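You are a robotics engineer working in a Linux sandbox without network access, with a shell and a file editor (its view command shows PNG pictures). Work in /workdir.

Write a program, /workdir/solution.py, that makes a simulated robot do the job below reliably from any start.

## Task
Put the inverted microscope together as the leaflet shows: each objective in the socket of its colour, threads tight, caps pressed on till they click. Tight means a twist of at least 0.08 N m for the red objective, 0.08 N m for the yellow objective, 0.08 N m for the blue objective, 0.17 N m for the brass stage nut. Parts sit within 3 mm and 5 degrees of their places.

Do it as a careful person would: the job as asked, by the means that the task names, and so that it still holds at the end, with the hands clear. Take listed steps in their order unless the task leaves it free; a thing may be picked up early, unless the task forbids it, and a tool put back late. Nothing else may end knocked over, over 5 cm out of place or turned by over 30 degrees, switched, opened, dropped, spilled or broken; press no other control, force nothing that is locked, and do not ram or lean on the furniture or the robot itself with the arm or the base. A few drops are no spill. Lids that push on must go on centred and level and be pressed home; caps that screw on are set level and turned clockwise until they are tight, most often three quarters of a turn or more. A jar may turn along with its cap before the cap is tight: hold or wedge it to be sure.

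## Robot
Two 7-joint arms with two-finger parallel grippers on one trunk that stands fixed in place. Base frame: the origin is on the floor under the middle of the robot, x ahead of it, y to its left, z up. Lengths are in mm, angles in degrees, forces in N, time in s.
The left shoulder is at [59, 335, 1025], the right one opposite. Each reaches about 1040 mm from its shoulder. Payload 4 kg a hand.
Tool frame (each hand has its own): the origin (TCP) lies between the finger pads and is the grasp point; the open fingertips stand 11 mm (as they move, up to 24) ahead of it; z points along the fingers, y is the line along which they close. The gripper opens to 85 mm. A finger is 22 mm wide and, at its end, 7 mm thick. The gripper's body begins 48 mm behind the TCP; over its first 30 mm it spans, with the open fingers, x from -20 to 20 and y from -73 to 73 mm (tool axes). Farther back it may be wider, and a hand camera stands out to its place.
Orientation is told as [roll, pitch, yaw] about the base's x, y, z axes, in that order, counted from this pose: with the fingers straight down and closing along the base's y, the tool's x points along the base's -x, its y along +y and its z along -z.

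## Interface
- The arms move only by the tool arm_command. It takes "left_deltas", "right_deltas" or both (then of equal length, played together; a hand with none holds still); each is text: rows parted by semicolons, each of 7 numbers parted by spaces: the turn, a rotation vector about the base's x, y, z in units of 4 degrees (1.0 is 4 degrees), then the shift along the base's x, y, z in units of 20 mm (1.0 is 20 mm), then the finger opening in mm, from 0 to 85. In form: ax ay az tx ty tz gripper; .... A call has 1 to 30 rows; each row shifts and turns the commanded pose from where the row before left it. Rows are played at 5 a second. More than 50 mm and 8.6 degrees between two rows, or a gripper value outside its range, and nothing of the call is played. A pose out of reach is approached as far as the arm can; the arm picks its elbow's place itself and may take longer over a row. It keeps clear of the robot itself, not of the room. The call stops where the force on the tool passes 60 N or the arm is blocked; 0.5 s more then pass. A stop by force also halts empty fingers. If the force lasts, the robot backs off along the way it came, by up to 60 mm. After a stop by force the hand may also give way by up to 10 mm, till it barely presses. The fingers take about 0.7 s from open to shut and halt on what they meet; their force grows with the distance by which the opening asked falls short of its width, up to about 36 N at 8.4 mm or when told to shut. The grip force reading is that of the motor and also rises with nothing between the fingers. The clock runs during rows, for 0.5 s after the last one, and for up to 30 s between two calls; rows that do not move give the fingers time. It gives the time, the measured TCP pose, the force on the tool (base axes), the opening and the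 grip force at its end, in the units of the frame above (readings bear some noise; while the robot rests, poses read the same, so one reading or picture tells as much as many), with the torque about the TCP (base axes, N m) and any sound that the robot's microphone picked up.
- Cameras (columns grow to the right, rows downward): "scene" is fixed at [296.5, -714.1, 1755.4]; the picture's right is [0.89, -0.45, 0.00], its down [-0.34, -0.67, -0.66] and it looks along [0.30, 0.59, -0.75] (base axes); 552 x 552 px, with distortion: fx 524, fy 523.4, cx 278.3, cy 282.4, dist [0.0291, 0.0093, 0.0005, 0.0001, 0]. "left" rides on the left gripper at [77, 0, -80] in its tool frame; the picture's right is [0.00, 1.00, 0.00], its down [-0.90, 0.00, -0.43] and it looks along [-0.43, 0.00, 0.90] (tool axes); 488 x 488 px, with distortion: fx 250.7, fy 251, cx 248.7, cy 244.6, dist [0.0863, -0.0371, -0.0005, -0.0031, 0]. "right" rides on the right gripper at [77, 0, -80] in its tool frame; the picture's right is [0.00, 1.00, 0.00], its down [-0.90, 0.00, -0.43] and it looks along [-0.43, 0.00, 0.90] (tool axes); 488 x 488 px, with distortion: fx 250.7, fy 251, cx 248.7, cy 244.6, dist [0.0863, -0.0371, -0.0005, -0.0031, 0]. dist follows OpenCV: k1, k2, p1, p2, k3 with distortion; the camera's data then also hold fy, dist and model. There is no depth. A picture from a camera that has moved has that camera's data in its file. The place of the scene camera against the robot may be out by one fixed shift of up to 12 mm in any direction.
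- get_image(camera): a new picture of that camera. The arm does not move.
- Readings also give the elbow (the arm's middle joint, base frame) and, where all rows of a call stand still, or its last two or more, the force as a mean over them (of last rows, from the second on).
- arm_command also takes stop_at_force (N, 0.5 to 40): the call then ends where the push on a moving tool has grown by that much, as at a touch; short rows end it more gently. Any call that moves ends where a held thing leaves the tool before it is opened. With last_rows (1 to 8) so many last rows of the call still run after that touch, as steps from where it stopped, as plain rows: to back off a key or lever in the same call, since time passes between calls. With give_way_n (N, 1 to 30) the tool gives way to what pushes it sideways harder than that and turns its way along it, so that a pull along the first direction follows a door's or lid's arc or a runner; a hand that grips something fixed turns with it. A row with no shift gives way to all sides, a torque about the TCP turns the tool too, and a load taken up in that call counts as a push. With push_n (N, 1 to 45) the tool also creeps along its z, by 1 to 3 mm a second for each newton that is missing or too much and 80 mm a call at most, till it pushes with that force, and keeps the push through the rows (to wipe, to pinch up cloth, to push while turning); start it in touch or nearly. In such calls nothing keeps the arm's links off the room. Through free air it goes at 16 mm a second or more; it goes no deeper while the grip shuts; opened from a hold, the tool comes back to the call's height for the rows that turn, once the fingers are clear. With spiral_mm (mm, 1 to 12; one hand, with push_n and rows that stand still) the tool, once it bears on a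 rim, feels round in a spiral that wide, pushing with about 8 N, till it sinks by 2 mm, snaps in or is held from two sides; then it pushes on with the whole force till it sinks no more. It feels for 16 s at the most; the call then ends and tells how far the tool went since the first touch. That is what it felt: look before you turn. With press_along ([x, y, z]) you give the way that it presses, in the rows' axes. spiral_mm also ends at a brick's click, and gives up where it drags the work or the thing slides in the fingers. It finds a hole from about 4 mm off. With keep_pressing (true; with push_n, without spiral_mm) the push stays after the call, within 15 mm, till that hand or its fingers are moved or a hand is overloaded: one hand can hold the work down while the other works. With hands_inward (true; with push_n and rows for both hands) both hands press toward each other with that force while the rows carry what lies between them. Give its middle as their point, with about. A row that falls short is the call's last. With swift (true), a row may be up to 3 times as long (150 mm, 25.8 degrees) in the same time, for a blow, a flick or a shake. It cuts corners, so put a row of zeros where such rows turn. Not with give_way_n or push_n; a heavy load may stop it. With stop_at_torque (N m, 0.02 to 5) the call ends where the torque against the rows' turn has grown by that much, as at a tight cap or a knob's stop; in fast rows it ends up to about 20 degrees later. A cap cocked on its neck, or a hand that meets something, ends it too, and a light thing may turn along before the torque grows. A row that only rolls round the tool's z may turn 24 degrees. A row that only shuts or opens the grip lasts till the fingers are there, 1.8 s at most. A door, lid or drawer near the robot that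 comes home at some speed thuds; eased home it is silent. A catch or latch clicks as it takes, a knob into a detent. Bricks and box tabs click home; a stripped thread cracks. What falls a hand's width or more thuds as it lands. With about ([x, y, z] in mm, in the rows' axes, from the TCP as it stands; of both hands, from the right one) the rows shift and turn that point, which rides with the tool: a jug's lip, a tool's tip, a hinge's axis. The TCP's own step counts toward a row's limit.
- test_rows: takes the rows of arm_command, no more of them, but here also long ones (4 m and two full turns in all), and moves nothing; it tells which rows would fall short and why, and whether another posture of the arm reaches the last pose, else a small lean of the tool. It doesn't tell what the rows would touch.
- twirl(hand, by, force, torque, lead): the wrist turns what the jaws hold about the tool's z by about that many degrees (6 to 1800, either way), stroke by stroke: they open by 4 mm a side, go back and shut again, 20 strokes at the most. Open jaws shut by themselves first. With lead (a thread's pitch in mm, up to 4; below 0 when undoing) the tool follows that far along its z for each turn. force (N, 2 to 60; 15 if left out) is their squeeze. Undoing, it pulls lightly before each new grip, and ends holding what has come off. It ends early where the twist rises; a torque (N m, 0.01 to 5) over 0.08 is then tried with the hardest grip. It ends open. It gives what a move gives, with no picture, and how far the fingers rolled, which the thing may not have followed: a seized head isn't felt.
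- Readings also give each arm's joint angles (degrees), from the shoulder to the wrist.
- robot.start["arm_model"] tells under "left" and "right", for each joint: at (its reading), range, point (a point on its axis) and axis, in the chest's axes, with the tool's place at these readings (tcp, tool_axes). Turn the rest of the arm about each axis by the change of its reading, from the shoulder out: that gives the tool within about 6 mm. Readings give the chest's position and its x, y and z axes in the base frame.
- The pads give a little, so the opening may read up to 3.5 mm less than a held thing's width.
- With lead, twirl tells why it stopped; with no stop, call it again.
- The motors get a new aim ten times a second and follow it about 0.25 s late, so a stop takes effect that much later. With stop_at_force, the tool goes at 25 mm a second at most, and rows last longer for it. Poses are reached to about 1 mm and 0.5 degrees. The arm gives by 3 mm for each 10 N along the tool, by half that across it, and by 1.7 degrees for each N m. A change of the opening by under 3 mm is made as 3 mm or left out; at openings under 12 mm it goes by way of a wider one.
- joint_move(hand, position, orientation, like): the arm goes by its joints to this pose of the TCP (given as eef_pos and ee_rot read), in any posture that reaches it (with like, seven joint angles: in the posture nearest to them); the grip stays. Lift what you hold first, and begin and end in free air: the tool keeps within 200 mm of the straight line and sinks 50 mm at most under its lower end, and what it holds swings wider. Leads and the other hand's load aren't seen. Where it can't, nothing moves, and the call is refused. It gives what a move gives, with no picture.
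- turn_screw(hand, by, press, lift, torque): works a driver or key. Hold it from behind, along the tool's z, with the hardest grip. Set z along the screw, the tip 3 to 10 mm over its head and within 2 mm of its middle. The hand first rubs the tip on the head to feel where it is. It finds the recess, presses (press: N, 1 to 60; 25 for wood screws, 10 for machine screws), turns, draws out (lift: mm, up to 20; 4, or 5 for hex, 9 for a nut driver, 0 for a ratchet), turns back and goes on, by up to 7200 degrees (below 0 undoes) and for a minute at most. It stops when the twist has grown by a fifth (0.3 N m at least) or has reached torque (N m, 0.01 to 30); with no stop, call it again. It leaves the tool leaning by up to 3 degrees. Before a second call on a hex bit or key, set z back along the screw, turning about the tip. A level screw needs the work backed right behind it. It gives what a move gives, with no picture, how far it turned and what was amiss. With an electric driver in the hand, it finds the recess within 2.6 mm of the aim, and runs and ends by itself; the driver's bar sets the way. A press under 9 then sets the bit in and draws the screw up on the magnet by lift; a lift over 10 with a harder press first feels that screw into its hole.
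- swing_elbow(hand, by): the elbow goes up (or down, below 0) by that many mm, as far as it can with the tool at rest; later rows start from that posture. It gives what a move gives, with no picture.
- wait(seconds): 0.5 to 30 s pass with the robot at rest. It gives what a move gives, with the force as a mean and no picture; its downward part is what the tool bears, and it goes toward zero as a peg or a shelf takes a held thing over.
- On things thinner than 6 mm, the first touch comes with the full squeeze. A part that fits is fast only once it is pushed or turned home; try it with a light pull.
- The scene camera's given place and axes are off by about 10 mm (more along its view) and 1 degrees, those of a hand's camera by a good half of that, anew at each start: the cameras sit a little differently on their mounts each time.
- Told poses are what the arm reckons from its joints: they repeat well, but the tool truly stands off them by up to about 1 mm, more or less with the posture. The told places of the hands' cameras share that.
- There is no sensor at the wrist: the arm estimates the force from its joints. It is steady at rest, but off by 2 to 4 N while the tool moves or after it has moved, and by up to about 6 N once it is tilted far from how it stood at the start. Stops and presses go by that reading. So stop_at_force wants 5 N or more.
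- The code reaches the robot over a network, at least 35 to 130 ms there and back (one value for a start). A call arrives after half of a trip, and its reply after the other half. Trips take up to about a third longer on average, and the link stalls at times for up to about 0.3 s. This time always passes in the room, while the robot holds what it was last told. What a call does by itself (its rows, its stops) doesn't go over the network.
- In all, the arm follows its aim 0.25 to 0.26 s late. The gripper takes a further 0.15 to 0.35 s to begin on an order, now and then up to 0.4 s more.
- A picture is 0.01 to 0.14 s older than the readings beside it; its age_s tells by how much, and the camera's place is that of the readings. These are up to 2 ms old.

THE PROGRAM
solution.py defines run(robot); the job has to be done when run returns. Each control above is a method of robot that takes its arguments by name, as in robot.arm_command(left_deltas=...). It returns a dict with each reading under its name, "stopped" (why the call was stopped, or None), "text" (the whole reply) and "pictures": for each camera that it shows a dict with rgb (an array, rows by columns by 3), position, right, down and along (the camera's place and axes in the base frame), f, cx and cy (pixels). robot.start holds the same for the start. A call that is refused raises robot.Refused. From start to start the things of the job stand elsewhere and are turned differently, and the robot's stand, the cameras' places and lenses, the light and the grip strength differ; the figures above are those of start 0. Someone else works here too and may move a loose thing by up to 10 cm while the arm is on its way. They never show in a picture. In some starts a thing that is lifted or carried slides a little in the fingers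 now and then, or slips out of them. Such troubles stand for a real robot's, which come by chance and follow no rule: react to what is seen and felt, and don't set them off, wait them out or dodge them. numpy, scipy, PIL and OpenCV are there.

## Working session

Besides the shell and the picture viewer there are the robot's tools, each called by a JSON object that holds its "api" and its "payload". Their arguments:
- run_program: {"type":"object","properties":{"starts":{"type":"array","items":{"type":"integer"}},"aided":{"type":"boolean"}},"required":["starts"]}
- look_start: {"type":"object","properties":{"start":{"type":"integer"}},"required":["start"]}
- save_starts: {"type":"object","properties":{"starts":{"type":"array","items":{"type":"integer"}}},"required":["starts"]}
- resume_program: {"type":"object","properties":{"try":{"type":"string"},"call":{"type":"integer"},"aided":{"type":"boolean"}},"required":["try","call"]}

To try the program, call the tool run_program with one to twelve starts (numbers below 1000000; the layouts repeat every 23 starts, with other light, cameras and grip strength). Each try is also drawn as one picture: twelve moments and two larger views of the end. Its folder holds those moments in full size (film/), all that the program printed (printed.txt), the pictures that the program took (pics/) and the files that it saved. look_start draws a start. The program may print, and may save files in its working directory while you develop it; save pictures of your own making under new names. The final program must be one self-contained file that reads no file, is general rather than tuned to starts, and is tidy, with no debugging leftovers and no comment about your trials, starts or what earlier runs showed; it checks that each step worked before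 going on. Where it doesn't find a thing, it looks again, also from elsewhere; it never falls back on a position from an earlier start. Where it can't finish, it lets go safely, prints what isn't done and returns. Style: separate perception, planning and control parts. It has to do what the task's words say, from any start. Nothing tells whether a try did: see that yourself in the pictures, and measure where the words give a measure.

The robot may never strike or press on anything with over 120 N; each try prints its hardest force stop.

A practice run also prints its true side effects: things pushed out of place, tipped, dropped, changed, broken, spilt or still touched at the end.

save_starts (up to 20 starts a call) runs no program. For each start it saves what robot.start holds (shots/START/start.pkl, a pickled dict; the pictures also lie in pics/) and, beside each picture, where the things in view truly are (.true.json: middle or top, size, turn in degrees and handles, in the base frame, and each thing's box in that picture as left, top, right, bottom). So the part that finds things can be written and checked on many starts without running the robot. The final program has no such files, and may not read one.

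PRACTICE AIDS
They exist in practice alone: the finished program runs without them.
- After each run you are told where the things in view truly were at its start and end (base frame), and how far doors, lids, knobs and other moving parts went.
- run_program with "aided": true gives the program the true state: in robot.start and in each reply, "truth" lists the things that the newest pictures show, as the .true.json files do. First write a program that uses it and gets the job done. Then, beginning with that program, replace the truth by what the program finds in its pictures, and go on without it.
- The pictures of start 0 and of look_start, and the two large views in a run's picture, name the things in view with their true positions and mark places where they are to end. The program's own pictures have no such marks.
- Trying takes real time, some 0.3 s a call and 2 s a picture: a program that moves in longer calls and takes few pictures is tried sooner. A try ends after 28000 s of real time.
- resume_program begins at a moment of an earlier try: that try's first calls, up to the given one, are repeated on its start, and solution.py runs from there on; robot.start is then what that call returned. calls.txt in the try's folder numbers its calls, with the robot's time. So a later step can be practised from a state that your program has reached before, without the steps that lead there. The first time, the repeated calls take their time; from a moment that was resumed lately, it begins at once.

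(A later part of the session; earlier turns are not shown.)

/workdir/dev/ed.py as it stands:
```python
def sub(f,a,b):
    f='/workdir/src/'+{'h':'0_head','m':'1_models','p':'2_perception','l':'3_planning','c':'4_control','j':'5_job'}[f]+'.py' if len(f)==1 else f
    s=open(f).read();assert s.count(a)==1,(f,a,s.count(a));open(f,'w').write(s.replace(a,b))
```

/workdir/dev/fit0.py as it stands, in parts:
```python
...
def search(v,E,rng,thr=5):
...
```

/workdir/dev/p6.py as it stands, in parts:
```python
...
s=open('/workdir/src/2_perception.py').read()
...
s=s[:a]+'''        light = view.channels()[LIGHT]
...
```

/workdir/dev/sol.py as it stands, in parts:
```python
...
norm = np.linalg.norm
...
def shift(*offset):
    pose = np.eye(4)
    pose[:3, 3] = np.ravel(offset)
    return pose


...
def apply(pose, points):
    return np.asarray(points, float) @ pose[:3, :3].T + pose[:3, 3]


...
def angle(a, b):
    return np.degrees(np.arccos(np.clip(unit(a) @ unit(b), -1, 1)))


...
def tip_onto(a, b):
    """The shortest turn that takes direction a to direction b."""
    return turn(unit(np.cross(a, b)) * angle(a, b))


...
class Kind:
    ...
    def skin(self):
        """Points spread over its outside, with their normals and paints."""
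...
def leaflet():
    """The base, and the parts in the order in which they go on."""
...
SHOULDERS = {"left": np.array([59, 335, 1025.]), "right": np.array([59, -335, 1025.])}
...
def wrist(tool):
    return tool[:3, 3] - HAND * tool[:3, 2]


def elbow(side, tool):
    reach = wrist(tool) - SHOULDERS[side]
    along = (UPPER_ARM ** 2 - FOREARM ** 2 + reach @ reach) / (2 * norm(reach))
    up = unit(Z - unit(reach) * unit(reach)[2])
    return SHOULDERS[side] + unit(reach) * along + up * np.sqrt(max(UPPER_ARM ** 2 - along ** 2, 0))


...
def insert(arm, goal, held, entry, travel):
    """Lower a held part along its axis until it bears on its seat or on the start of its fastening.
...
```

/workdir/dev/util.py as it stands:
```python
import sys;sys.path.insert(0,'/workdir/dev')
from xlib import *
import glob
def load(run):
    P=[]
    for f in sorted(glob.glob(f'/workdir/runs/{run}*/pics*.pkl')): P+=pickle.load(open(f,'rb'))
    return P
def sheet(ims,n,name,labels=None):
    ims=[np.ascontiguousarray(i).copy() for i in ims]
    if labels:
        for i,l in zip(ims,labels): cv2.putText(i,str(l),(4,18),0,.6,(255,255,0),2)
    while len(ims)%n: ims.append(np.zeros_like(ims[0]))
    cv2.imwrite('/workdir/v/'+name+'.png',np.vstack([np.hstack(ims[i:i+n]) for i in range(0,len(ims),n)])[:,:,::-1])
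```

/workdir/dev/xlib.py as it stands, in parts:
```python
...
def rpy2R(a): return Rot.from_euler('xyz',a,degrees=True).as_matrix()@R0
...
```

```bash
cd /workdir && cat src/5_job.py; cat dev/hook.py dev/mk.sh dev/scatter.py dev/cases.py dev/f1.py dev/vz.py dev/ed.py dev/notes.py dev/lg.sh dev/pv.py
```

```text
# ======================================================================================
# The job
# ======================================================================================

REST = {"left": shift(450, 480, 1200) @ pointing(15, 15), "right": shift(450, -480, 1200) @ pointing(-15, 15)}
WORKPLACE = shift(650, 0, BENCH)           # the middle of the stretch of bench that the arms reach
WAYS = {"right": -1, "left": 1}
ATTEMPTS = 5


class Workshop:
    """What is known of the bench, and how the hands get about on it to learn more."""

    def __init__(self, robot):
        self.robot = robot
        self.arms = {side: Arm(robot, side) for side in WAYS}
        self.base, self.parts = leaflet()
        self.fixtures = [solid.at(WORKPLACE) for solid in (BENCH_TOP, BACKDROP, UNSEEN)]
        self.surveys = 0

    def solids(self, but=None):
        return [solid for thing in [self.base, *self.parts] if thing is not but for solid in thing.solids]

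    def stands(self):
        """The rack, the rest and the holder, placed by the parts that were found in them."""
        kept = [part for part in self.parts if part.home is not None]
        stands = [solid.at(part.home) for part in kept for solid in part.kind.stand]
        feet = [part.home[:3, 3] for part in kept if part.kind.level == STOPPER.level]
        if feet:
            stands.append(RACK.at(shift(np.mean(feet, 0)) @ turn(bearing(feet[-1] - feet[0]) * Z)))
        return stands

    def obstacles(self, but=None):
        return self.solids(but) + self.stands() + self.fixtures

    def travel(self, arm, goal, part=None, held=None):
        """Take a hand to a pose around all obstacles; gently if it carries a part, whose pose in it is `held`."""
        load = np.vstack([s.at(held).surface(12) for s in part.kind.solids]) if part else np.zeros((0, 3))
        poses = route(arm.side, arm.pose, goal, max(arm.opening, arm.width), self.obstacles(part), load)
        if poses is None:
            raise Setback(f"there is no clear way for the {arm.side} hand")
        shares = (1 / 3, 2 / 3, 1) if part else (1,)
        arm.move([pose for a, b in zip([arm.aim, *poses], poses) for pose in between(a, b, shares)])

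    def use(self, side):
        """The arm of that side, with the other one out of its way."""
        for other in self.arms.values():
            if other.side != side and norm((other.pose - REST[other.side])[:3, 3]) > 20:
                self.travel(other, REST[other.side])
        return self.arms.get(side)

    def look_at(self, arm, target, distance, *angles):
        """A list with a picture of a point, or an empty one if the hand cannot get a view of it."""
        tool = viewpoint(arm.side, target, distance, self.obstacles(), *angles)
        if tool is None:
            return []
        arm.opening = OPEN
        self.travel(arm, tool)
        return [arm.look()]

    def overviews(self):
        """Pictures of the whole workplace: first the scene camera's, then the hands'."""
        yield View(self.robot.get_image(camera="scene")["pictures"]["scene"], np.zeros(6))
        for y, (side, way) in itertools.product((100, 350), WAYS.items()):
            yield from self.look_at(self.use(side), apply(WORKPLACE, (0, y * way, 0)), 420, 0, 30)

    def find_base(self):
        sightings = (spot_base(view, WORKPLACE[:2, 3], (250, 500)) for view in self.overviews())
        self.base.pose = next((pose for pose in sightings if pose is not None), None)
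        if self.base.pose is None:
            raise Setback("the microscope's base is nowhere to be seen")

    def calibrate(self, arm):
        """Learn how a hand's camera sits on its mount, and where the base is, from views of the base."""
        views, sightings = [], []
        for x, y, heading, lean in ((20, 0, 100, 25), (-10, -100, 45, 30), (-40, 0, 0, 45),
                                    (-10, 100, -45, 30), (20, 0, -100, 25), (60, 0, 0, 20)):
            for view in self.look_at(arm, apply(self.base.pose, (x, y, 90)), 260, heading, lean):
                pose = spot_base(view, self.base.pose[:2, 3], (90, 90))
                if pose is not None:
                    views.append(view)
                    sightings.append(pose)
        if len(views) < 3:
            raise Setback(f"the {arm.side} camera does not make out the microscope's base")
        self.base.pose = fit_mount(views, sightings)
        self.base.views += views

    def chart(self, side):
        """A chart of the bench on one side of the base. Each survey takes it from other places."""
        arm, way, views = self.use(side), WAYS[side], []
        aside = apply(turn(137 * self.surveys * Z), 50 * X * (self.surveys > 0))
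        for x, y, z, heading in ((70, 170, 140, 0), (50, 240, 0, 60), (-70, 310, 0, 0), (50, 380, 0, -60)):
            views += self.look_at(arm, apply(self.base.pose, aside + (x, y * way, z)), 340 - z / 2, heading * way, 20)
        return Chart(views, self.base.pose @ shift(10, 340 * way, 0), (260, 270))

    def survey(self):
        """Look the bench over: forget the parts that are gone from their spots, and find those that lack a pose."""
        charts, loose = [self.chart(side) for side in WAYS], [part for part in self.parts if not part.done]
        self.surveys += 1
        for part in (part for part in loose if part.pose is not None):
            views = min(charts, key=lambda chart: norm((chart.frame - part.pose)[:3, 3])).views
            part.pose = fit(part.kind, part.pose, views, FLAT, (2, 2), self.solids(part))
            if support(part.kind, part.pose, views, self.solids(part)) < SEEN:
                note("gone", part.kind.name, part.pose[:3, 3])
                part.pose = None
        for bar in (0.8, SEEN):
            kinds = dict.fromkeys(part.kind for part in loose if part.pose is None)
            matches = [(share, pose, kind) for kind in kinds for chart in charts
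                       for share, pose in chart.find(kind, self.solids()) if share > bar]
            for share, pose, kind in sorted(matches, key=lambda match: -match[0]):
                part = next((p for p in loose if p.kind is kind and p.pose is None), None)
                if part and gap(apply(pose, [(0, 0, kind.height / 2)]), np.zeros(1), self.solids()) > 6:
                    part.pose = part.home = pose
                    note("found", kind.name, share, pose[:3, 3]) if share < .85 or self.surveys > 1 else 0

    def take_stock(self):
        """Find the base and all parts."""
        for arm in self.arms.values():
            with suppress(Setback):
                arm.unwind(REST[arm.side])
        self.find_base()
        self.fixtures = [solid.at(self.base.pose) for solid in (BENCH_TOP, BACKDROP, UNSEEN)]
        for side in ("left", "right"):
            self.calibrate(self.use(side))
        while self.surveys < 3 and any(part.pose is None for part in self.parts):
            self.survey()
        self.fixtures = [solid.at(self.base.pose) for solid in (BENCH_TOP, BACKDROP)]

    def measure(self, arm, thing):
        """Refine the pose of a thing in the microscope by the camera of the hand that will work on it."""
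        if sum(view.mount is arm.mount for view in thing.views) < 2:
            top = apply(thing.pose, thing.kind.edges.point.mean(0))
            thing.views += self.look_at(arm, top, 170, 30) + self.look_at(arm, top, 170, -30)
        views = [view for view in thing.views if view.mount is arm.mount]
        if views:
            thing.pose = fit(thing.kind, thing.pose, views, FLAT, (4, 2, 2), self.solids(thing))


class Attempt:
    """One go at taking a part to its place and fastening it there."""

    def __init__(self, shop, part):
        if part.pose is None:
            raise Setback("it is nowhere to be seen")
        plan = plan_transfer(part, shop.obstacles(part))
        if plan is None:
            raise Setback("no grasp takes it to its place")
        self.shop, self.part, self.kind = shop, part, part.kind
        self.pick, self.place = plan
        self.grip, self.arm = self.pick.grip, shop.use(self.pick.side)
        self.home = self.held = self.first_view = None
        self.in_hand = squeezed(part.kind, self.grip, self.pick.grasp)
        self.clicks = self.arm.clicks
        note("plan", self.pick.side, angle(self.pick.grasp[:3, 2], -Z), bearing((part.pose @ self.pick.grasp)[:, 0]), bearing((part.place @ self.place.grasp)[:, 0]), self.place.stroke, self.pick.cost, self.place.cost)

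    def perform(self):
        arm, part, kind = self.arm, self.part, self.kind
        self.shop.measure(arm, part.parent)
        goal = part.place @ self.place.grasp @ inv(self.pick.grasp)
        try:
            self.take()
            self.carry(goal, kind.entry)
            insert(arm, goal, self.held, kind.entry, kind.travel)
            if kind.fastening == "screw":
                screw_down(arm, shift((arm.pose @ self.held - goal)[:3, 3]) @ goal, kind.travel, self.place)
            part.pose, self.held = goal @ turn(-kind.sag * Y), None
            if kind.fastening == "click":
                self.click()
        except Setback:
            self.back_out()
            raise
        self.let_go()
        if kind.fastening != "click":
            self.inspect()
        part.done = True

    def take(self):
        """Look at the part from close by, close the jaws on it and lift it."""
        arm, part, kind = self.arm, self.part, self.kind
        arm.opening = self.grip.wide
        self.shop.travel(arm, standoff(arm.side, part.pose @ self.pick.grasp, part.pose, kind.lift))
        views, screens = [arm.look()], self.shop.solids(part)
        pose = fit(kind, part.pose, views, FLAT, (7, 4, 2, 2), screens)
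        note("close look", support(kind, pose, views, screens), pose[:3, 3], (pose - part.pose)[:2, 3])
        if not support(kind, pose, views, screens) > SEEN:
            raise Setback("it is no longer where it was")
        tool = pose @ self.pick.grasp
        arm.move(arm.line(raised(tool, pose, kind.lift), 15))
        if arm.touch(tool, 4, 8):
            raise Setback("the fingers met something on the way down")
        arm.jaws(self.grip.shut)
        self.first_view, kind = arm.look(), self.in_hand
        pose = fit(kind, pose, [self.first_view], (0.3, 0.3, 0.01, 0.01, 0.01, 0.3), (5, 3, 2))
        note("width", arm.width, arm.read("finger_force"), support(kind, pose, [self.first_view]))
        if not arm.holds(self.grip):
            raise Setback("the fingers did not close on it")
        self.home = part.pose = pose
        self.held = along_pads(inv(arm.pose) @ pose @ self.pick.grasp) @ inv(self.pick.grasp)
        arm.move(arm.line(raised(tool, pose, kind.lift), 8))

    def carry(self, goal, entry):
        """Bring the held part over a pose, and see how it lies in the fingers by then."""
        arm = self.arm
        over = raised(goal @ inv(self.held), goal, entry + HOVER)
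        self.shop.travel(arm, within_reach(arm.side, raised(over, goal, 20)), self.part, self.held)
        if not arm.holds(self.grip):
            raise Setback("it slipped out of the fingers")
        self.held = track_in_hand(self.in_hand, self.held, self.first_view, arm.look())
        arm.move(arm.line(raised(goal @ inv(self.held), goal, entry + HOVER), 10))

    def click(self):
        """Press a held cap home: in the grip as far as that holds, then with the fingertips on its top."""
        arm, kind, pose = self.arm, self.kind, self.part.pose
        if arm.clicks == self.clicks:
            press(arm, pose[:3, 2], 0.7 * arm.read("finger_force"), 2.5)
        arm.jaws(self.grip.loose)
        if arm.clicks > self.clicks:
            return
        arm.move(arm.line(raised(arm.pose, pose, kind.height - self.grip.low + 8), 8))
        arm.jaws(kind.rim)
        if not any(press_on_top(arm, pose, on_top(kind, self.place)) for _ in range(3)):
            raise Setback("it does not click")

    def let_go(self):
        arm, pose = self.arm, self.part.pose
        arm.jaws(max(self.grip.loose, arm.opening))
        tool = arm.pose
        arm.move([*arm.line(within_reach(arm.side, raised(tool, pose, self.kind.lift)), 8),
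                  standoff(arm.side, tool, pose, self.kind.lift)])

    def inspect(self):
        """See that the part sits in its place; from other places too, if the first look leaves doubt."""
        part, screens = self.part, self.shop.solids(self.part)
        part.views = [self.arm.look()]
        part.pose = fit(self.kind, part.pose, part.views, FLAT, screens=screens)
        note("inspect", support(self.kind, part.pose, part.views, screens), (part.pose - part.place)[:3, 3])
        if not support(self.kind, part.pose, part.views, screens) > SEEN:
            self.shop.measure(self.arm, part)
            note("again", support(self.kind, part.pose, part.views, screens), (part.pose - part.place)[:3, 3])
        if not support(self.kind, part.pose, part.views, screens) > GLIMPSED or norm((part.pose - part.place)[:3, 3]) > 4:
            raise Setback("it does not sit in its place")

    def back_out(self):
        """After a setback, put a part that is still held back where it came from, and get the hand clear."""
        arm = self.arm
        note("back out", arm.look() and "", __import__("sys").exception())
        if self.held is not None and arm.holds(self.grip):
            self.part.pose = arm.pose @ self.held
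            try:
                if not arm.touch(within_reach(arm.side, raised(arm.pose, self.part.pose, self.kind.entry + HOVER)), 4, 15):
                    self.carry(self.home, self.kind.lift - 12)
                    self.part.pose = self.home
                    insert(arm, self.home, self.held, self.kind.lift - 12, 0)
            except Setback:
                arm.touch(shift(0, 0, BENCH - arm.pose[2, 3]) @ arm.pose, 4, 8)
                self.part.pose = shift((arm.pose @ self.held)[:3, 3])
        self.let_go()


def install(shop, part):
    """Put one part in its place. After each setback the bench is looked over anew."""
    for attempt in range(ATTEMPTS):
        try:
            if attempt:
                shop.survey()
            return Attempt(shop, part).perform()
        except Setback as setback:
            print(f"{part.kind.name}: {setback}")
    raise Setback(f"the {part.kind.name} could not be put in its place")


def run(robot):
    shop = Workshop(robot)
    try:
        shop.take_stock()
        for part in shop.parts:
            install(shop, part)
    except Setback as setback:
        print(f"Giving up: {setback}")
    with suppress(Setback):
        shop.use(None)
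    left = [part.kind.name for part in shop.parts if not part.done]
    print("Not done: " + ", ".join(left) if left else "The microscope is assembled.")


# ---------------------------------------------------------------- development harness
import pickle, time, traceback, os, copy
np.set_printoptions(precision=2, suppress=True, linewidth=200)
NOTES = []
def note(*a):
    NOTES.append(' '.join(['  '] + [('%.2f' % v if isinstance(v, (float, np.floating)) else str(v)) for v in a]))
class Spy:
    def __init__(s, robot):
        s.r = robot; s.start = robot.start; s.Refused = robot.Refused; s.n = 0; s.pics = []; s.log = []; s.last = robot.start; s.tag = ''; s.truth = None
    def __getattr__(s, name):
        def call(**kw):
            s.n += 1
            o = getattr(s.r, name)(**kw)
            if name == 'get_image':
                p = o['pictures'][kw['camera']]
                s.pics.append(dict(p, cam=kw['camera'], n=s.n, tag=s.tag, truth=o.get('truth'), state={k: v for k, v in s.last.items() if k not in ('pictures', 'text')}))
                s.truth = o.get('truth'); s.log.append('%d picture %s' % (s.n, kw['camera']))
            else:
                s.last = o; h = kw.get('hand') or ('right' if 'right_deltas' in kw else 'left')
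                ex = {k: v for k, v in o.items() if not k.startswith(('left', 'right', 'chest', 'stops so')) and k not in ('text', 't', 'truth', 'pictures') and v is not None}
                s.log.append(' '.join(map(str, [s.n, o['t'], h[0], kw.get(h + '_deltas', '').count(';') + 1, {k: v for k, v in kw.items() if 'deltas' not in k and k not in ('position', 'orientation', 'like', 'press_along')} or '', o[h + '_eef_pos'], o[h + '_ee_rot'], 'F', o[h + '_ft_force'], 'T', o[h + '_wrist_torque'], 'w', o[h + '_gripper_width'], o[h + '_finger_force'], 'q', [int(v) for v in o[h + '_joint angles']], ex or ''])).replace(', ', ','))
                snd = {k: v for k, v in ex.items() if k != 'stopped' and 'as much as was asked' not in str(v) and 'torque grew' not in str(v)}
                if snd: note('   !', s.n, str(snd)[:200])
            return o
        return call
_vi = View.__init__
def _init(s, picture, mount, tool=None, opening=OPEN):
    _vi(s, picture, mount, tool, opening); s.args = (dict(picture), tool, opening)
View.__init__ = _init
def dump(job):
    side = lambda v: [a.side for a in job.arms.values() if a.mount is v.mount][0]
    return dict(n=job.robot.n, arms={k: (a.aim.copy(), a.opening, a.mount.copy(), {x: y for x, y in a.reading.items() if x != 'pictures'}) for k, a in job.arms.items()},
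                things=[(copy.copy(t.pose), t.done, [(side(v), v.args) for v in t.views]) for t in [job.base, *job.parts]],
                homes=[t.home for t in job.parts], fixtures=[(s.pose, s.half, s.round, s.paint) for s in job.fixtures])
def restore(job, d):
    for k, (aim, op, m, rd) in d['arms'].items():
        a = job.arms[k]; a.aim, a.opening, a.reading = aim, op, rd; a.mount[:] = m
    for t, (pose, done, vs) in zip([job.base, *job.parts], d['things']):
        t.pose, t.done, t.views = pose, done, [View(a[0], job.arms[s].mount, *a[1:]) for s, a in vs]
    for t, h in zip(job.parts, d.get('homes', [])): t.home = h
    job.fixtures = [Solid(*s) for s in d['fixtures'][:2]]; job.surveys = 1
    job.robot.n = d['n']
GO_ON = False; RESUME = None; LAST = 99; SKIP = ()
_run, _install, _stock, _ai = run, install, Workshop.take_stock, Attempt.__init__
STATES = {}
class Enough(BaseException): pass
def _ainit(s, job, part):
    STATES[('call', job.robot.n)] = dump(job); note('attempt at call', job.robot.n); _ai(s, job, part)
Attempt.__init__ = _ainit
def install(job, part):
    i = job.parts.index(part)
    if part.done: return
    STATES.setdefault(i, dump(job))
    if i > LAST: raise Enough
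    if i in SKIP: part.done = True; return
    job.robot.tag = '%d %s' % (i, part.kind.name); job.robot.log.append('== ' + job.robot.tag)
    NOTES.append('== %d %s call %d t %s' % (i, part.kind.name, job.robot.n, job.robot.last.get('t')))
    if getattr(part.parent, 'failed', 0): part.failed = part.done = True; return
    try: _install(job, part)
    except Setback:
        if not GO_ON: raise
        part.failed = part.done = True; note('FAILED'); return
    T = [t for t in job.robot.truth or [] if t['name'].replace('port ', '') == part.kind.name]
    if T:
        c = apply(part.pose, ({HEAD: -15.7, PILLAR: -57}.get(part.kind, 0), 0, part.kind.height / 2)); t = min(T, key=lambda t: norm(c - t['centre']))
        note('TRUTH', apply(inv(job.base.pose), t['centre']).round(1), 'tilt', t['tilt'], 'yaw', t['yaw'], 'err', (c - t['centre']).round(1))
def stock(job):
    global JOB
    JOB = job
    if RESUME: restore(job, RESUME)
    else:
        _stock(job); note('mounts', *[a.mount for a in job.arms.values()], job.base.pose[:3, 3], bearing(job.base.pose[:, 0]))
Workshop.take_stock = stock
def run(robot):
    T0 = time.time(); spy = Spy(robot)
    try: _run(spy)
    except Enough: pass
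    except Exception: print("\n".join(l for l in traceback.format_exc().split("\n") if "^^" not in l)[-420:])
    finally:
        note('END t', spy.last.get('t'), 'real', int(time.time() - T0), 'cpu', int(time.process_time()), 'MB', __import__('resource').getrusage(0).ru_maxrss // 1024, 'calls', spy.n, 'pics', len(spy.pics))
        open('notes.txt', 'w').write('\n'.join(NOTES) + '\n'); open('log.txt', 'w').write('\n'.join(spy.log) + '\n')
        STATES['end'] = dump(JOB); pickle.dump((spy.pics, STATES), open('all.pkl', 'wb'))
#!/bin/bash
# usage: mk.sh [final] | mk.sh [run part_index|- [python lines]]
cd /workdir; cat src/*.py dev/hook.py > dev/sol.py
if [ "$1" = final ]; then cat src/*.py | grep -v '^ *note(' > solution.py; exit; fi
cp dev/sol.py solution.py
if [ -n "$1" ] && [ "$1" != - ]; then python - $1 $2 <<'P' >> solution.py
import sys,pickle,glob,base64,zlib
k=sys.argv[2];k=('call',int(k[1:])) if k[0]=='c' else int(k)
f=glob.glob('runs/%s*/all.pkl'%sys.argv[1])[0];d=pickle.load(open(f,'rb'))[1][k]
print('RESUME = pickle.loads(__import__("zlib").decompress(__import__("base64").b64decode(%r)))'%base64.b64encode(zlib.compress(pickle.dumps(d))))
print(f,'resume at call',d['n'],file=sys.stderr)
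P
fi
echo "$3" >> solution.py; ls -la solution.py
def install(job, part):
    i = job.parts.index(part); rng = np.random.default_rng(int(job.base.pose[1, 3] * 100) % 9999 + i)
    STATES[i] = dump(job); job.robot.tag = '%d %s' % (i, part.kind.name); NOTES.append('== ' + job.robot.tag)
    try:
        part.parent, part.seat = job.base, inv(job.base.pose) @ part.pose
        part.kind.fastening, part.kind.entry = 'set', 0
        a = Attempt(job, part); arm = a.arm
        a.take(); home = part.pose
        big = part.kind in (PLATE, HEAD, PILLAR)
        for tries in range(300):
            tilt = rng.uniform(10, 70) if part.kind.height > 20 else rng.uniform(60, 130) * (1 - tries / 400)
            d = apply(turn(rng.uniform(0, 360) * Z), X)
            t = shift(*rng.uniform([0, -40], [50, 40]), rng.uniform(10, 70)) @ about(shift(arm.pose[:3, 3]), turn(tilt * d)) @ arm.pose
            load = np.vstack([s.at(a.held).surface(12) for s in part.kind.solids])
            if reachable(arm.side, t) and clearance(arm.side, t, 70, job.obstacles(part), load) > 14: break
        job.travel(arm, t, part, a.held); arm.look(); arm.play([min(arm.width + 25, 85)] * 12); part.pose = None
        side = 'left' if (inv(job.base.pose) @ home)[1, 3] > 0 else 'right'
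        job.robot.tag = '%d survey' % i; T = []
        k = len(job.robot.pics); job.chart(side)
        T = [t for p in job.robot.pics[k:] for t in p['truth'] if t['name'].replace('port ', '') == part.kind.name and not any(q.pose is not None and q.kind is part.kind and norm(q.pose[:2, 3] - t['centre'][:2]) < 8 for q in job.parts)]
        if not T: note('lost'); return
        t = min(T, key=lambda t: norm(home[:3, 3] - t['centre'])); note(t); STATES[('true', i)] = dict(dump(job), true=t)
        part.pose = shift(*t['centre'][:2], 900); job.robot.tag = '%d close' % i
        arm = job.use(arm.side)
        for ang in ((0, 10, 0), (0, 50, 60), (0, 60, 0), (0, 50, -60)): job.look_at(arm, np.array(t['centre']), 170 + part.kind.radius, *ang)
    except Setback as e: note(str(e))
from vz import *
class R: start=pickle.load(open('/workdir/shots/0/start.pkl','rb'))
def mkshop(d):
    shop=Workshop(R);shop.robot=type('r',(),{})();restore(shop,d);return shop
def cases(pat='018*'):
    for f in sorted(glob.glob(f'../runs/{pat}/all.pkl')):
        P,S=pickle.load(open(f,'rb'));m={h:S[0]['arms'][h][2] for h in WAYS}
        for i in range(19):
            if ('true',i) in S:
                yield f.split('/')[2][9:],i,S,[mkview(p,m) for p in P if p['tag']=='%d survey'%i],[mkview(p,m) for p in P if p['tag']=='%d close'%i],(P,m)
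if __name__=='__main__':
    ims=[]
    for r,i,S,sv,cv,_ in cases():
        t=S['true',i]['true'];K=leaflet()[1][i].kind
        if cv: ims.append((i,crop(cv[min(1,len(cv)-1)],t['centre'],max(t['size'])*.7+12,size=176,gam=.7),'%s:%d t%d'%(r,i,t['tilt'])))
    ims.sort(key=lambda x:x[0]);sheet([x[1] for x in ims],10,'a',[x[2] for x in ims])
from cases import *
ims=[];L=[]
pat=sys.argv[1];only=[int(a) for a in sys.argv[2:]]
for r,i,S,sv,cv,_ in cases(pat):
    if only and i not in only or not cv: continue
    d=S['true',i];t=d['true'];d.setdefault('homes',[x[0] for x in S[0]['things'][1:]]);shop=mkshop(d);p=shop.parts[i];K=p.kind;p.pose=None
    known=shop.solids()+shop.stands()+shop.fixtures[1:2]
    way=1 if sv[0].p['cam']=='left' else -1
    ch=Chart(sv,shop.base.pose@shift(10,340*way,0),(260,270));t0=time.time()
    s=Search(K,sv,known);c=[s.best(x,3) for x in s.seeds(ch,4)];t1=time.time()
    mid=(K.skin[0].max(0)+K.skin[0].min(0))/2;err=lambda pose:norm(apply(pose,mid)-t['centre'])
    o=' '.join('%.2f@%d'%(x[0],err(x[1])) for x in c)
    b=min(c,key=lambda x:err(x[1]))
    m,pose,ov=Search(K,cv if len(cv)>2 else cv+sv,known).best(apply(b[1],K.middle) if err(b[1])<25 else np.array(t['centre']),16)
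    print(r,i,o,'| close %.2f ov %.2f err %.1f tilt %d/%d'%(m,ov,err(pose),angle(pose[:3,2],Z),t['tilt']),'%.0f+%.0fs'%(t1-t0,time.time()-t1),flush=True)
    ims.append(crop(cv[1%len(cv)],t['centre'],max(t['size'])*.7+8,all_round(K),pose,size=200));L.append('%s:%d'%(r,i))
sheet(ims,8,'a',L)
import util,pickle,time,glob,sys
from sol import *
from util import sheet
def mkview(p,m):
    h=p['cam']
    if h=='scene': v=View(p,np.zeros(6))
    else:
        T=shift(p['state'][h+'_eef_pos']);T[:3,:3]=util.rpy2R(p['state'][h+'_ee_rot']);v=View(p,m[h],T,p['state'][h+'_gripper_width'])
    v.p=p;return v
def loadrun(r):
    P,S=pickle.load(open(glob.glob(f'/workdir/runs/{r}*/all.pkl')[0],'rb'))
    m={h:(list(S.values())[-1]['arms'][h][2] if S else np.zeros(6)) for h in('left','right')}
    class L(dict):
        def __missing__(s,n): return mkview([p for p in P if p['n']==n][0],m)
    return P,S,L()
def crop(v,c,half,kind=None,pose=None,size=400,gam=.8,screens=(),solids=()):
    q=v.project(np.array([c],float))[0];h=half*v.focal[0]/apply(inv(v.pose),c)[2];k=size/(2*h)
    im=cv2.warpAffine(v.p['rgb'],np.array([[k,0,size/2-k*q[0]],[0,k,size/2-k*q[1]]]),(size,size),flags=cv2.INTER_CUBIC)
    im=(255*(im/255.)**gam).astype('uint8')
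    def dots(X,col):
        for u,cl in zip((v.project(X)-q)*k+size/2,col):
            if np.abs(u).max()<5000: cv2.circle(im,(int(u[0]*16),int(u[1]*16)),20,cl,-1,cv2.LINE_AA,4)
    if kind:
        E=visible_edges(kind,pose,v,screens)
        if len(E): dots(E.point,[(0,255,0) if g>4 else (255,0,255) for g in match_edges(E,v,1.5)[2]])
    for s in solids: X=s.surface(8);dots(X,[(255,160,0)]*len(X))
    return im
def old():
    P=util.load('004');M,B=pickle.load(open('m004c.pkl','rb'));return P,(lambda i:mkview(P[i],M))
def tune(edge_fn,x0,poses,views,span=3):
    """fit free numbers of an edge model; poses: one per view"""
    x=np.array(x0,float)
    for sp in (span,2,2,1.5):
        M=[]
        for p,v in zip(poses,views):
            E=edge_fn(*x).at(p);away=(unit(E.point-v.pose[:3,3])*E.out).sum(1)
            ok=v.shows(E.point)&np.choose(E.side+1,[away<-.2,True,away>.02]);f,a,g=match_edges(E,v,sp);M.append((p,v,f,a,ok&(g>4)))
        res=lambda x:np.concatenate([((v.project(edge_fn(*x).at(p).point)-f)*a).sum(1)[ok] for p,v,f,a,ok in M])
        x=least_squares(res,x,loss='cauchy',f_scale=.5).x
    print('tune',x,len(res(x)),np.median(np.abs(res(x))).round(2));return x
def sub(f,a,b):
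    f='/workdir/src/'+{'h':'0_head','m':'1_models','p':'2_perception','l':'3_planning','c':'4_control','j':'5_job'}[f]+'.py' if len(f)==1 else f
    s=open(f).read();assert s.count(a)==1,(f,a,s.count(a));open(f,'w').write(s.replace(a,b))
import sys,glob,re
# nt.py RUN parts...
t=open(glob.glob(f'/workdir/runs/{sys.argv[1]}/notes.txt')[0]).read()
for b in t.split('== ')[1:]:
    if b.split()[0] in sys.argv[2:]:
        print('==',sys.argv[1],' | '.join(re.sub(' +',' ',l.strip())[:110] for l in b.replace('; the commanded pose is now the measured one','').replace("the held thing left the tool",'LEFT').replace("tool went since the first touch",'went').strip().split('\n')))
#!/bin/bash
awk -v a=$2 -v b=$3 '$1+0>=a && $1+0<=b' /workdir/runs/$1/log.txt | sed 's/; the commanded pose is now the measured one//; s/stop_at_force/saf/; s/stopped in //' | cut -c1-${4:-200}
# pv.py run:n,n run:n ...  whole pictures
from vz import *
ims=[];L=[]
for a in sys.argv[1:]:
    r,ns=a.split(':');P,S=pickle.load(open(f'/workdir/runs/{r}/all.pkl','rb'))
    for n in ns.split(','):
        p=[p for p in P if p['n']>=int(n)][0];ims.append(cv2.resize((255*(p['rgb']/255.)**.8).astype('uint8'),(400,400),interpolation=cv2.INTER_AREA));L.append(r[9:]+':%d'%p['n'])
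sheet(ims,min(4,len(ims)),'a',L)
```

```bash
cd /workdir/dev && python - <<'E'
from ed import sub
sub('h',"from scipy.spatial.transform","from scipy.spatial import ConvexHull\nfrom scipy.spatial.transform")
sub('m','''        return [np.concatenate(column) for column in zip(*patches)]
''','''        return [np.concatenate(column) for column in zip(*patches)]

    @cached_property
    def stances(self):
        """The poses in which it can rest on the plane z = 0 with its middle over the origin, upright first."""
        faces = np.unique(ConvexHull(self.skin[0] - self.middle).equations.round(4), axis=0)
        feet = -faces[:, 3:] * faces[:, :3]
        feet = feet[(feet @ faces[:, :3].T + faces[:, 3]).max(1) < 0.05]
        return [shift(0, 0, norm(foot)) @ tip_onto(foot + 1e-6 * X, -Z) @ shift(-self.middle)
                for foot in sorted(feet, key=lambda foot: angle(foot, -Z))]
''')
E
./mk.sh >/dev/null; python - <<'E'
import sys;sys.path.insert(0,'/workdir/dev')
from vz import *
for K in dict.fromkeys(p.kind for p in leaflet()[1]):
    print(K.name,len(K.skin[0]),K.middle,len(K.stances),sorted(set((round(angle(s[:3,2],Z)),round(apply(s,K.middle)[2])) for s in K.stances)))
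E
python cases.py
```

```text
black socket stopper 202 [ 0.    0.   10.52] 66 [(0, 11), (45, 13), (46, 13), (90, 11), (180, 8)]
red objective 184 [ 0.    0.   15.53] 50 [(0, 16), (40, 17), (41, 16), (42, 17), (43, 16), (92, 12), (180, 17)]
yellow objective 204 [ 0.    0.   19.95] 22 [(0, 20), (91, 12), (180, 22)]
blue objective 176 [ 0.    0.   23.41] 18 [(0, 23), (91, 12), (180, 25)]
stage plate 250 [0.   0.   5.03] 6 [(0, 5), (90, 55), (90, 92), (180, 16)]
brass stage nut 193 [0.   0.   9.04] 74 [(0, 9), (41, 12), (42, 12), (90, 12), (180, 7)]
blue dish ring 169 [0.   0.   8.52] 30 [(0, 9), (90, 26), (180, 7)]
pink culture dish 226 [0.  0.  6.5] 34 [(0, 6), (90, 18), (180, 6)]
binocular head 243 [-7.34  0.   31.01] 9 [(0, 31), (65, 32), (82, 55), (90, 35), (90, 48), (140, 56), (162, 38)]
eyepiece 198 [ 0.    0.   28.39] 22 [(0, 28), (90, 15), (180, 23)]
red cap 258 [0.  0.  6.8] 34 [(0, 7), (90, 15), (180, 7)]
grey eyecup 258 [0.   0.   7.35] 34 [(0, 7), (90, 17), (180, 7)]
lamp pillar 254 [-25.02   0.   123.89] 7 [(54, 62), (56, 62), (90, 23), (90, 40), (180, 55)]
condenser 181 [ 0.    0.   32.43] 34 [(0, 32), (77, 24), (78, 23), (78, 24), (180, 24)]
green filter 258 [0.  0.  6.5] 34 [(0, 6), (90, 16), (180, 6)]
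lamp house 218 [ 0.    0.   22.65] 26 [(0, 23), (90, 25), (180, 23)]
```

View /workdir/v/a.png

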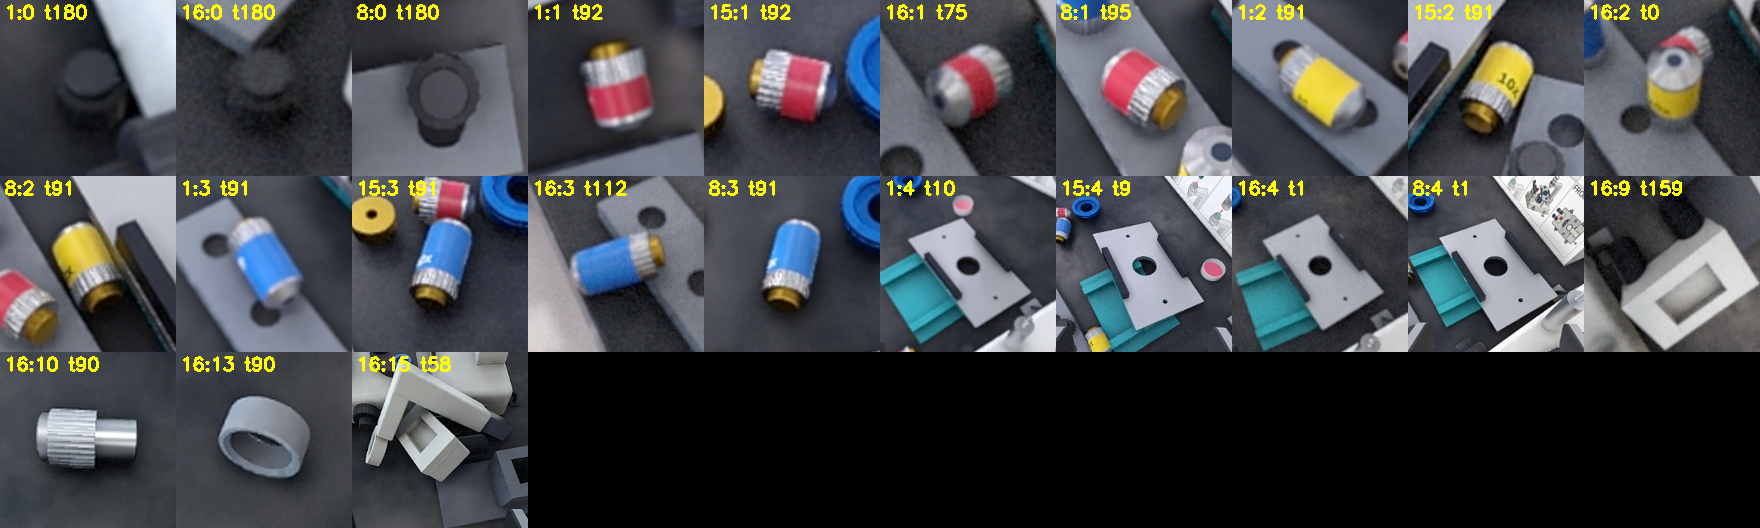

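```bash
cd /workdir; ls runs | tail -32 | tr '\n' ' '; for d in runs/016* runs/017*; do echo "$d: $(grep -v -e '^Not done' -e assembled $d/printed.txt 2>/dev/null | cut -c1-70 | uniq | head -6 | tr '\n' '|')"; done; cat dev/util.py
```

```text
012_start1 012_start2 013_start0 013_start2 014_start0 015_start0 016_start13 016_start14 016_start18 016_start19 016_start3 016_start4 016_start5 016_start6 016_start7 016_start9 017_start10 017_start11 017_start12 017_start14 017_start18 017_start19 017_start3 017_start5 017_start6 017_start7 017_start8 017_start9 018_start1 018_start15 018_start16 018_start8 runs/016_start13: brass stage nut: the fingers did not close on it|grey eyecup: it does not go in|grey eyecup: the right arm fell short of its aim|grey eyecup: it does not click|grey eyecup: it is no longer where it was|Giving up: the grey eyecup could not be put in its place|
runs/016_start14: black socket stopper: it does not sit in its place|black socket stopper: no grasp takes it to its place|Giving up: the black socket stopper could not be put in its place|
runs/016_start18: black socket stopper: it does not sit in its place|black socket stopper: no grasp takes it to its place|Giving up: the black socket stopper could not be put in its place|
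runs/016_start19: black socket stopper: it does not sit in its place|black socket stopper: it is nowhere to be seen|Giving up: the black socket stopper could not be put in its place|
runs/016_start3: black socket stopper: it does not sit in its place|black socket stopper: no grasp takes it to its place|Giving up: the black socket stopper could not be put in its place|
runs/016_start4: yellow objective: the left arm was stopped: stopped in row 7 (left han|yellow objective: it is nowhere to be seen|Giving up: the yellow objective could not be put in its place|
runs/016_start5: black socket stopper: it does not sit in its place|black socket stopper: it is nowhere to be seen|Giving up: the black socket stopper could not be put in its place|
runs/016_start6: black socket stopper: it does not sit in its place|black socket stopper: no grasp takes it to its place|Giving up: the black socket stopper could not be put in its place|
runs/016_start7: black socket stopper: it does not click|black socket stopper: it is nowhere to be seen|Giving up: the black socket stopper could not be put in its place|
runs/016_start9: black socket stopper: it does not sit in its place|black socket stopper: no grasp takes it to its place|black socket stopper: it is nowhere to be seen|black socket stopper: no grasp takes it to its place|Giving up: the black socket stopper could not be put in its place|
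runs/017_start10: grey eyecup: the fingers did not close on it|
runs/017_start11: brass stage nut: it slipped in the fingers|binocular head: it slipped in the fingers|
runs/017_start12: binocular head: the left arm was stopped: stopped in row 8 (left hand)|eyepiece: it is nowhere to be seen|red cap: it is nowhere to be seen|condenser: the left arm was stopped: stopped in row 6 (left hand): the|condenser: it is nowhere to be seen|
runs/017_start14: brass stage nut: it is no longer where it was|eyepiece: it does not sit in its place|eyepiece: it is no longer where it was|red cap: it met nothing where its seat should be|grey eyecup: it met nothing where its seat should be|
runs/017_start18: brass stage nut: it slipped in the fingers|binocular head: the left arm was stopped: stopped in row 5 (left hand)|
runs/017_start19: red objective: the left arm was stopped: stopped in row 4 (left hand):|brass stage nut: it slipped in the fingers|brass stage nut: the left arm was stopped: stopped in row 4 (left hand|
runs/017_start3: brass stage nut: it slipped in the fingers|pink culture dish: it is no longer where it was|
runs/017_start5: stage plate: the left arm was stopped: stopped in row 8 (left hand): t|stage plate: it is nowhere to be seen|brass stage nut: it slipped in the fingers|brass stage nut: the fingers did not close on it|brass stage nut: it slipped in the fingers|
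runs/017_start6: 
runs/017_start7: brass stage nut: it slipped in the fingers|grey eyecup: it slipped in the fingers|
runs/017_start8: 
runs/017_start9: blue objective: the left arm was stopped: stopped in row 4 (left hand)|brass stage nut: it slipped in the fingers|brass stage nut: the left arm was stopped: stopped in row 4 (left hand|eyepiece: it is no longer where it was|
import sys;sys.path.insert(0,'/workdir/dev')
from xlib import *
import glob
def load(run):
    P=[]
    for f in sorted(glob.glob(f'/workdir/runs/{run}*/pics*.pkl')): P+=pickle.load(open(f,'rb'))
    return P
def sheet(ims,n,name,labels=None):
    ims=[np.ascontiguousarray(i).copy() for i in ims]
    if labels:
        for i,l in zip(ims,labels): cv2.putText(i,str(l),(4,18),0,.6,(255,255,0),2)
    while len(ims)%n: ims.append(np.zeros_like(ims[0]))
    cv2.imwrite('/workdir/v/'+name+'.png',np.vstack([np.hstack(ims[i:i+n]) for i in range(0,len(ims),n)])[:,:,::-1])
```

```bash
cd /workdir/dev; cat > q1.py <<'E'
from vz import *
import re,ast
def dip(side,tool):
    f=wrist(tool)-elbow(side,tool);return 90-angle(np.cross(np.cross(Z,wrist(tool)-SHOULDERS[side]),f),tool[:3,2])
for f in sorted(glob.glob('../runs/%s/log.txt'%sys.argv[1])):
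    Q=[];tag='';bad={}
    for l in open(f):
        if l[0]=='=':tag=l.split()[1]
        m=re.search(r' ([lr]) .*?(\[[-\d.,]+\]) (\[[-\d.,]+\]) F.* q (\[[-\d,]+\])',l)
        if m:
            s={'l':'left','r':'right'}[m[1]];T=shift(ast.literal_eval(m[2]));T[:3,:3]=util.rpy2R(ast.literal_eval(m[3]));q=ast.literal_eval(m[4])
            Q.append(q+[dip(s,T)])
            if q[5]<0 or abs(q[4])>110 or Q[-1][-1]<10: bad.setdefault(tag+m[1],[]).append([q[2],q[4],q[5],int(Q[-1][-1])])
    Q=np.array(Q).astype(int);print(f[8:-8],Q.min(0),Q.max(0),{k:(len(v),min(v,key=lambda x:x[3])) for k,v in list(bad.items())[:6]})
E
python q1.py '01[78]*'; python -c "
import pickle;s=pickle.load(open('/workdir/shots/0/start.pkl','rb'));m=s['arm_model']['left'];print([j['range'] for j in m['joints']] if 'joints' in m else m)"
```

```text
017_start10 [ -32    1  -30   24  -13   19 -102   19] [ 70  59  29 114  59 107 114  89] {}
017_start12 [ -50    1  -58   25  -12   37 -103   28] [ 64  60  30 111  69 105 107  89] {}
017_start14 [ -39   -1  -41   24  -22   23 -134   23] [ 54  61  43 127  61 113 105  87] {}
017_start18 [ -20    1  -28   25  -18    0 -103    0] [ 87  61  48 105  54 107  94  89] {'15r': (3, [-6, 5, 0, 0])}
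017_start5 [ -32    1  -40   24  -28   36 -103   24] [ 57  64  41 110  70 104  97  89] {}
017_start7 [ -25    1  -52   25  -16   15 -103   14] [ 68  63  32 106  67 106  96  89] {}
017_start8 [ -29    2  -51   24  -12   14 -106   13] [ 50  60  27 105  68 107  93  89] {}
018_start1 [ -33 -116  -21   28  -62 -117 -175  -19] [175  69 136 135 156 112 148  89] {'r': (7, [85, 121, 6, -19]), 'l': (37, [25, 21, -12, -11])}
018_start15 [ -59 -114  -46   24  -44 -117 -175  -66] [175 106 121 135 136 118 114  88] {'r': (9, [74, 102, 26, -11]), 'l': (34, [53, 20, -94, -66])}
018_start16 [ -82   -3 -127   25 -157 -117 -175  -24] [ 98 111 127 131 174  93 175  89] {'l': (46, [63, 42, -33, -24]), 'r': (43, [34, -156, 23, -21])}
018_start8 [-142  -20  -86   31  -68 -117 -175  -59] [ 97  91 133 131 150 107 135  89] {'l': (37, [8, 149, 104, -59]), 'r': (5, [89, 42, 3, -9])}
{'at': [-13.55, 25.74, 37.61, 51.61, -16.06, 106.92, -136.42], 'range': [[-175.0, 175.0], [-126.0, 126.0], [-175.0, 175.0], [2.0, 145.0], [-175.0, 175.0], [-117.0, 117.0], [-175.0, 175.0]], 'point': [[60.0, 330.0, -128.4], [58.7, 335.2, 0.0], [146.1, 362.8, 189.5], [239.5, 380.2, 377.3], [388.7, 513.5, 436.0], [462.3, 583.2, 466.7], [462.2, 583.0, 299.2]], 'axis': [[0.0, 0.0, -1.0], [-0.2343, 0.9722, 0.0], [0.4222, 0.1018, 0.9008], [-0.7201, 0.6413, 0.2651], [0.6938, 0.6593, 0.2897], [-0.6889, 0.7248, 0.0003], [-0.0012, -0.0008, -1.0]], 'slides': [False, False, False, False, False, False, False], 'tcp': [462.0, 582.8, 157.2], 'tool_axes': [[-1.0, 0.0005, 0.0012], [0.0005, 1.0, -0.0008], [-0.0012, -0.0008, -1.0]]}
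```

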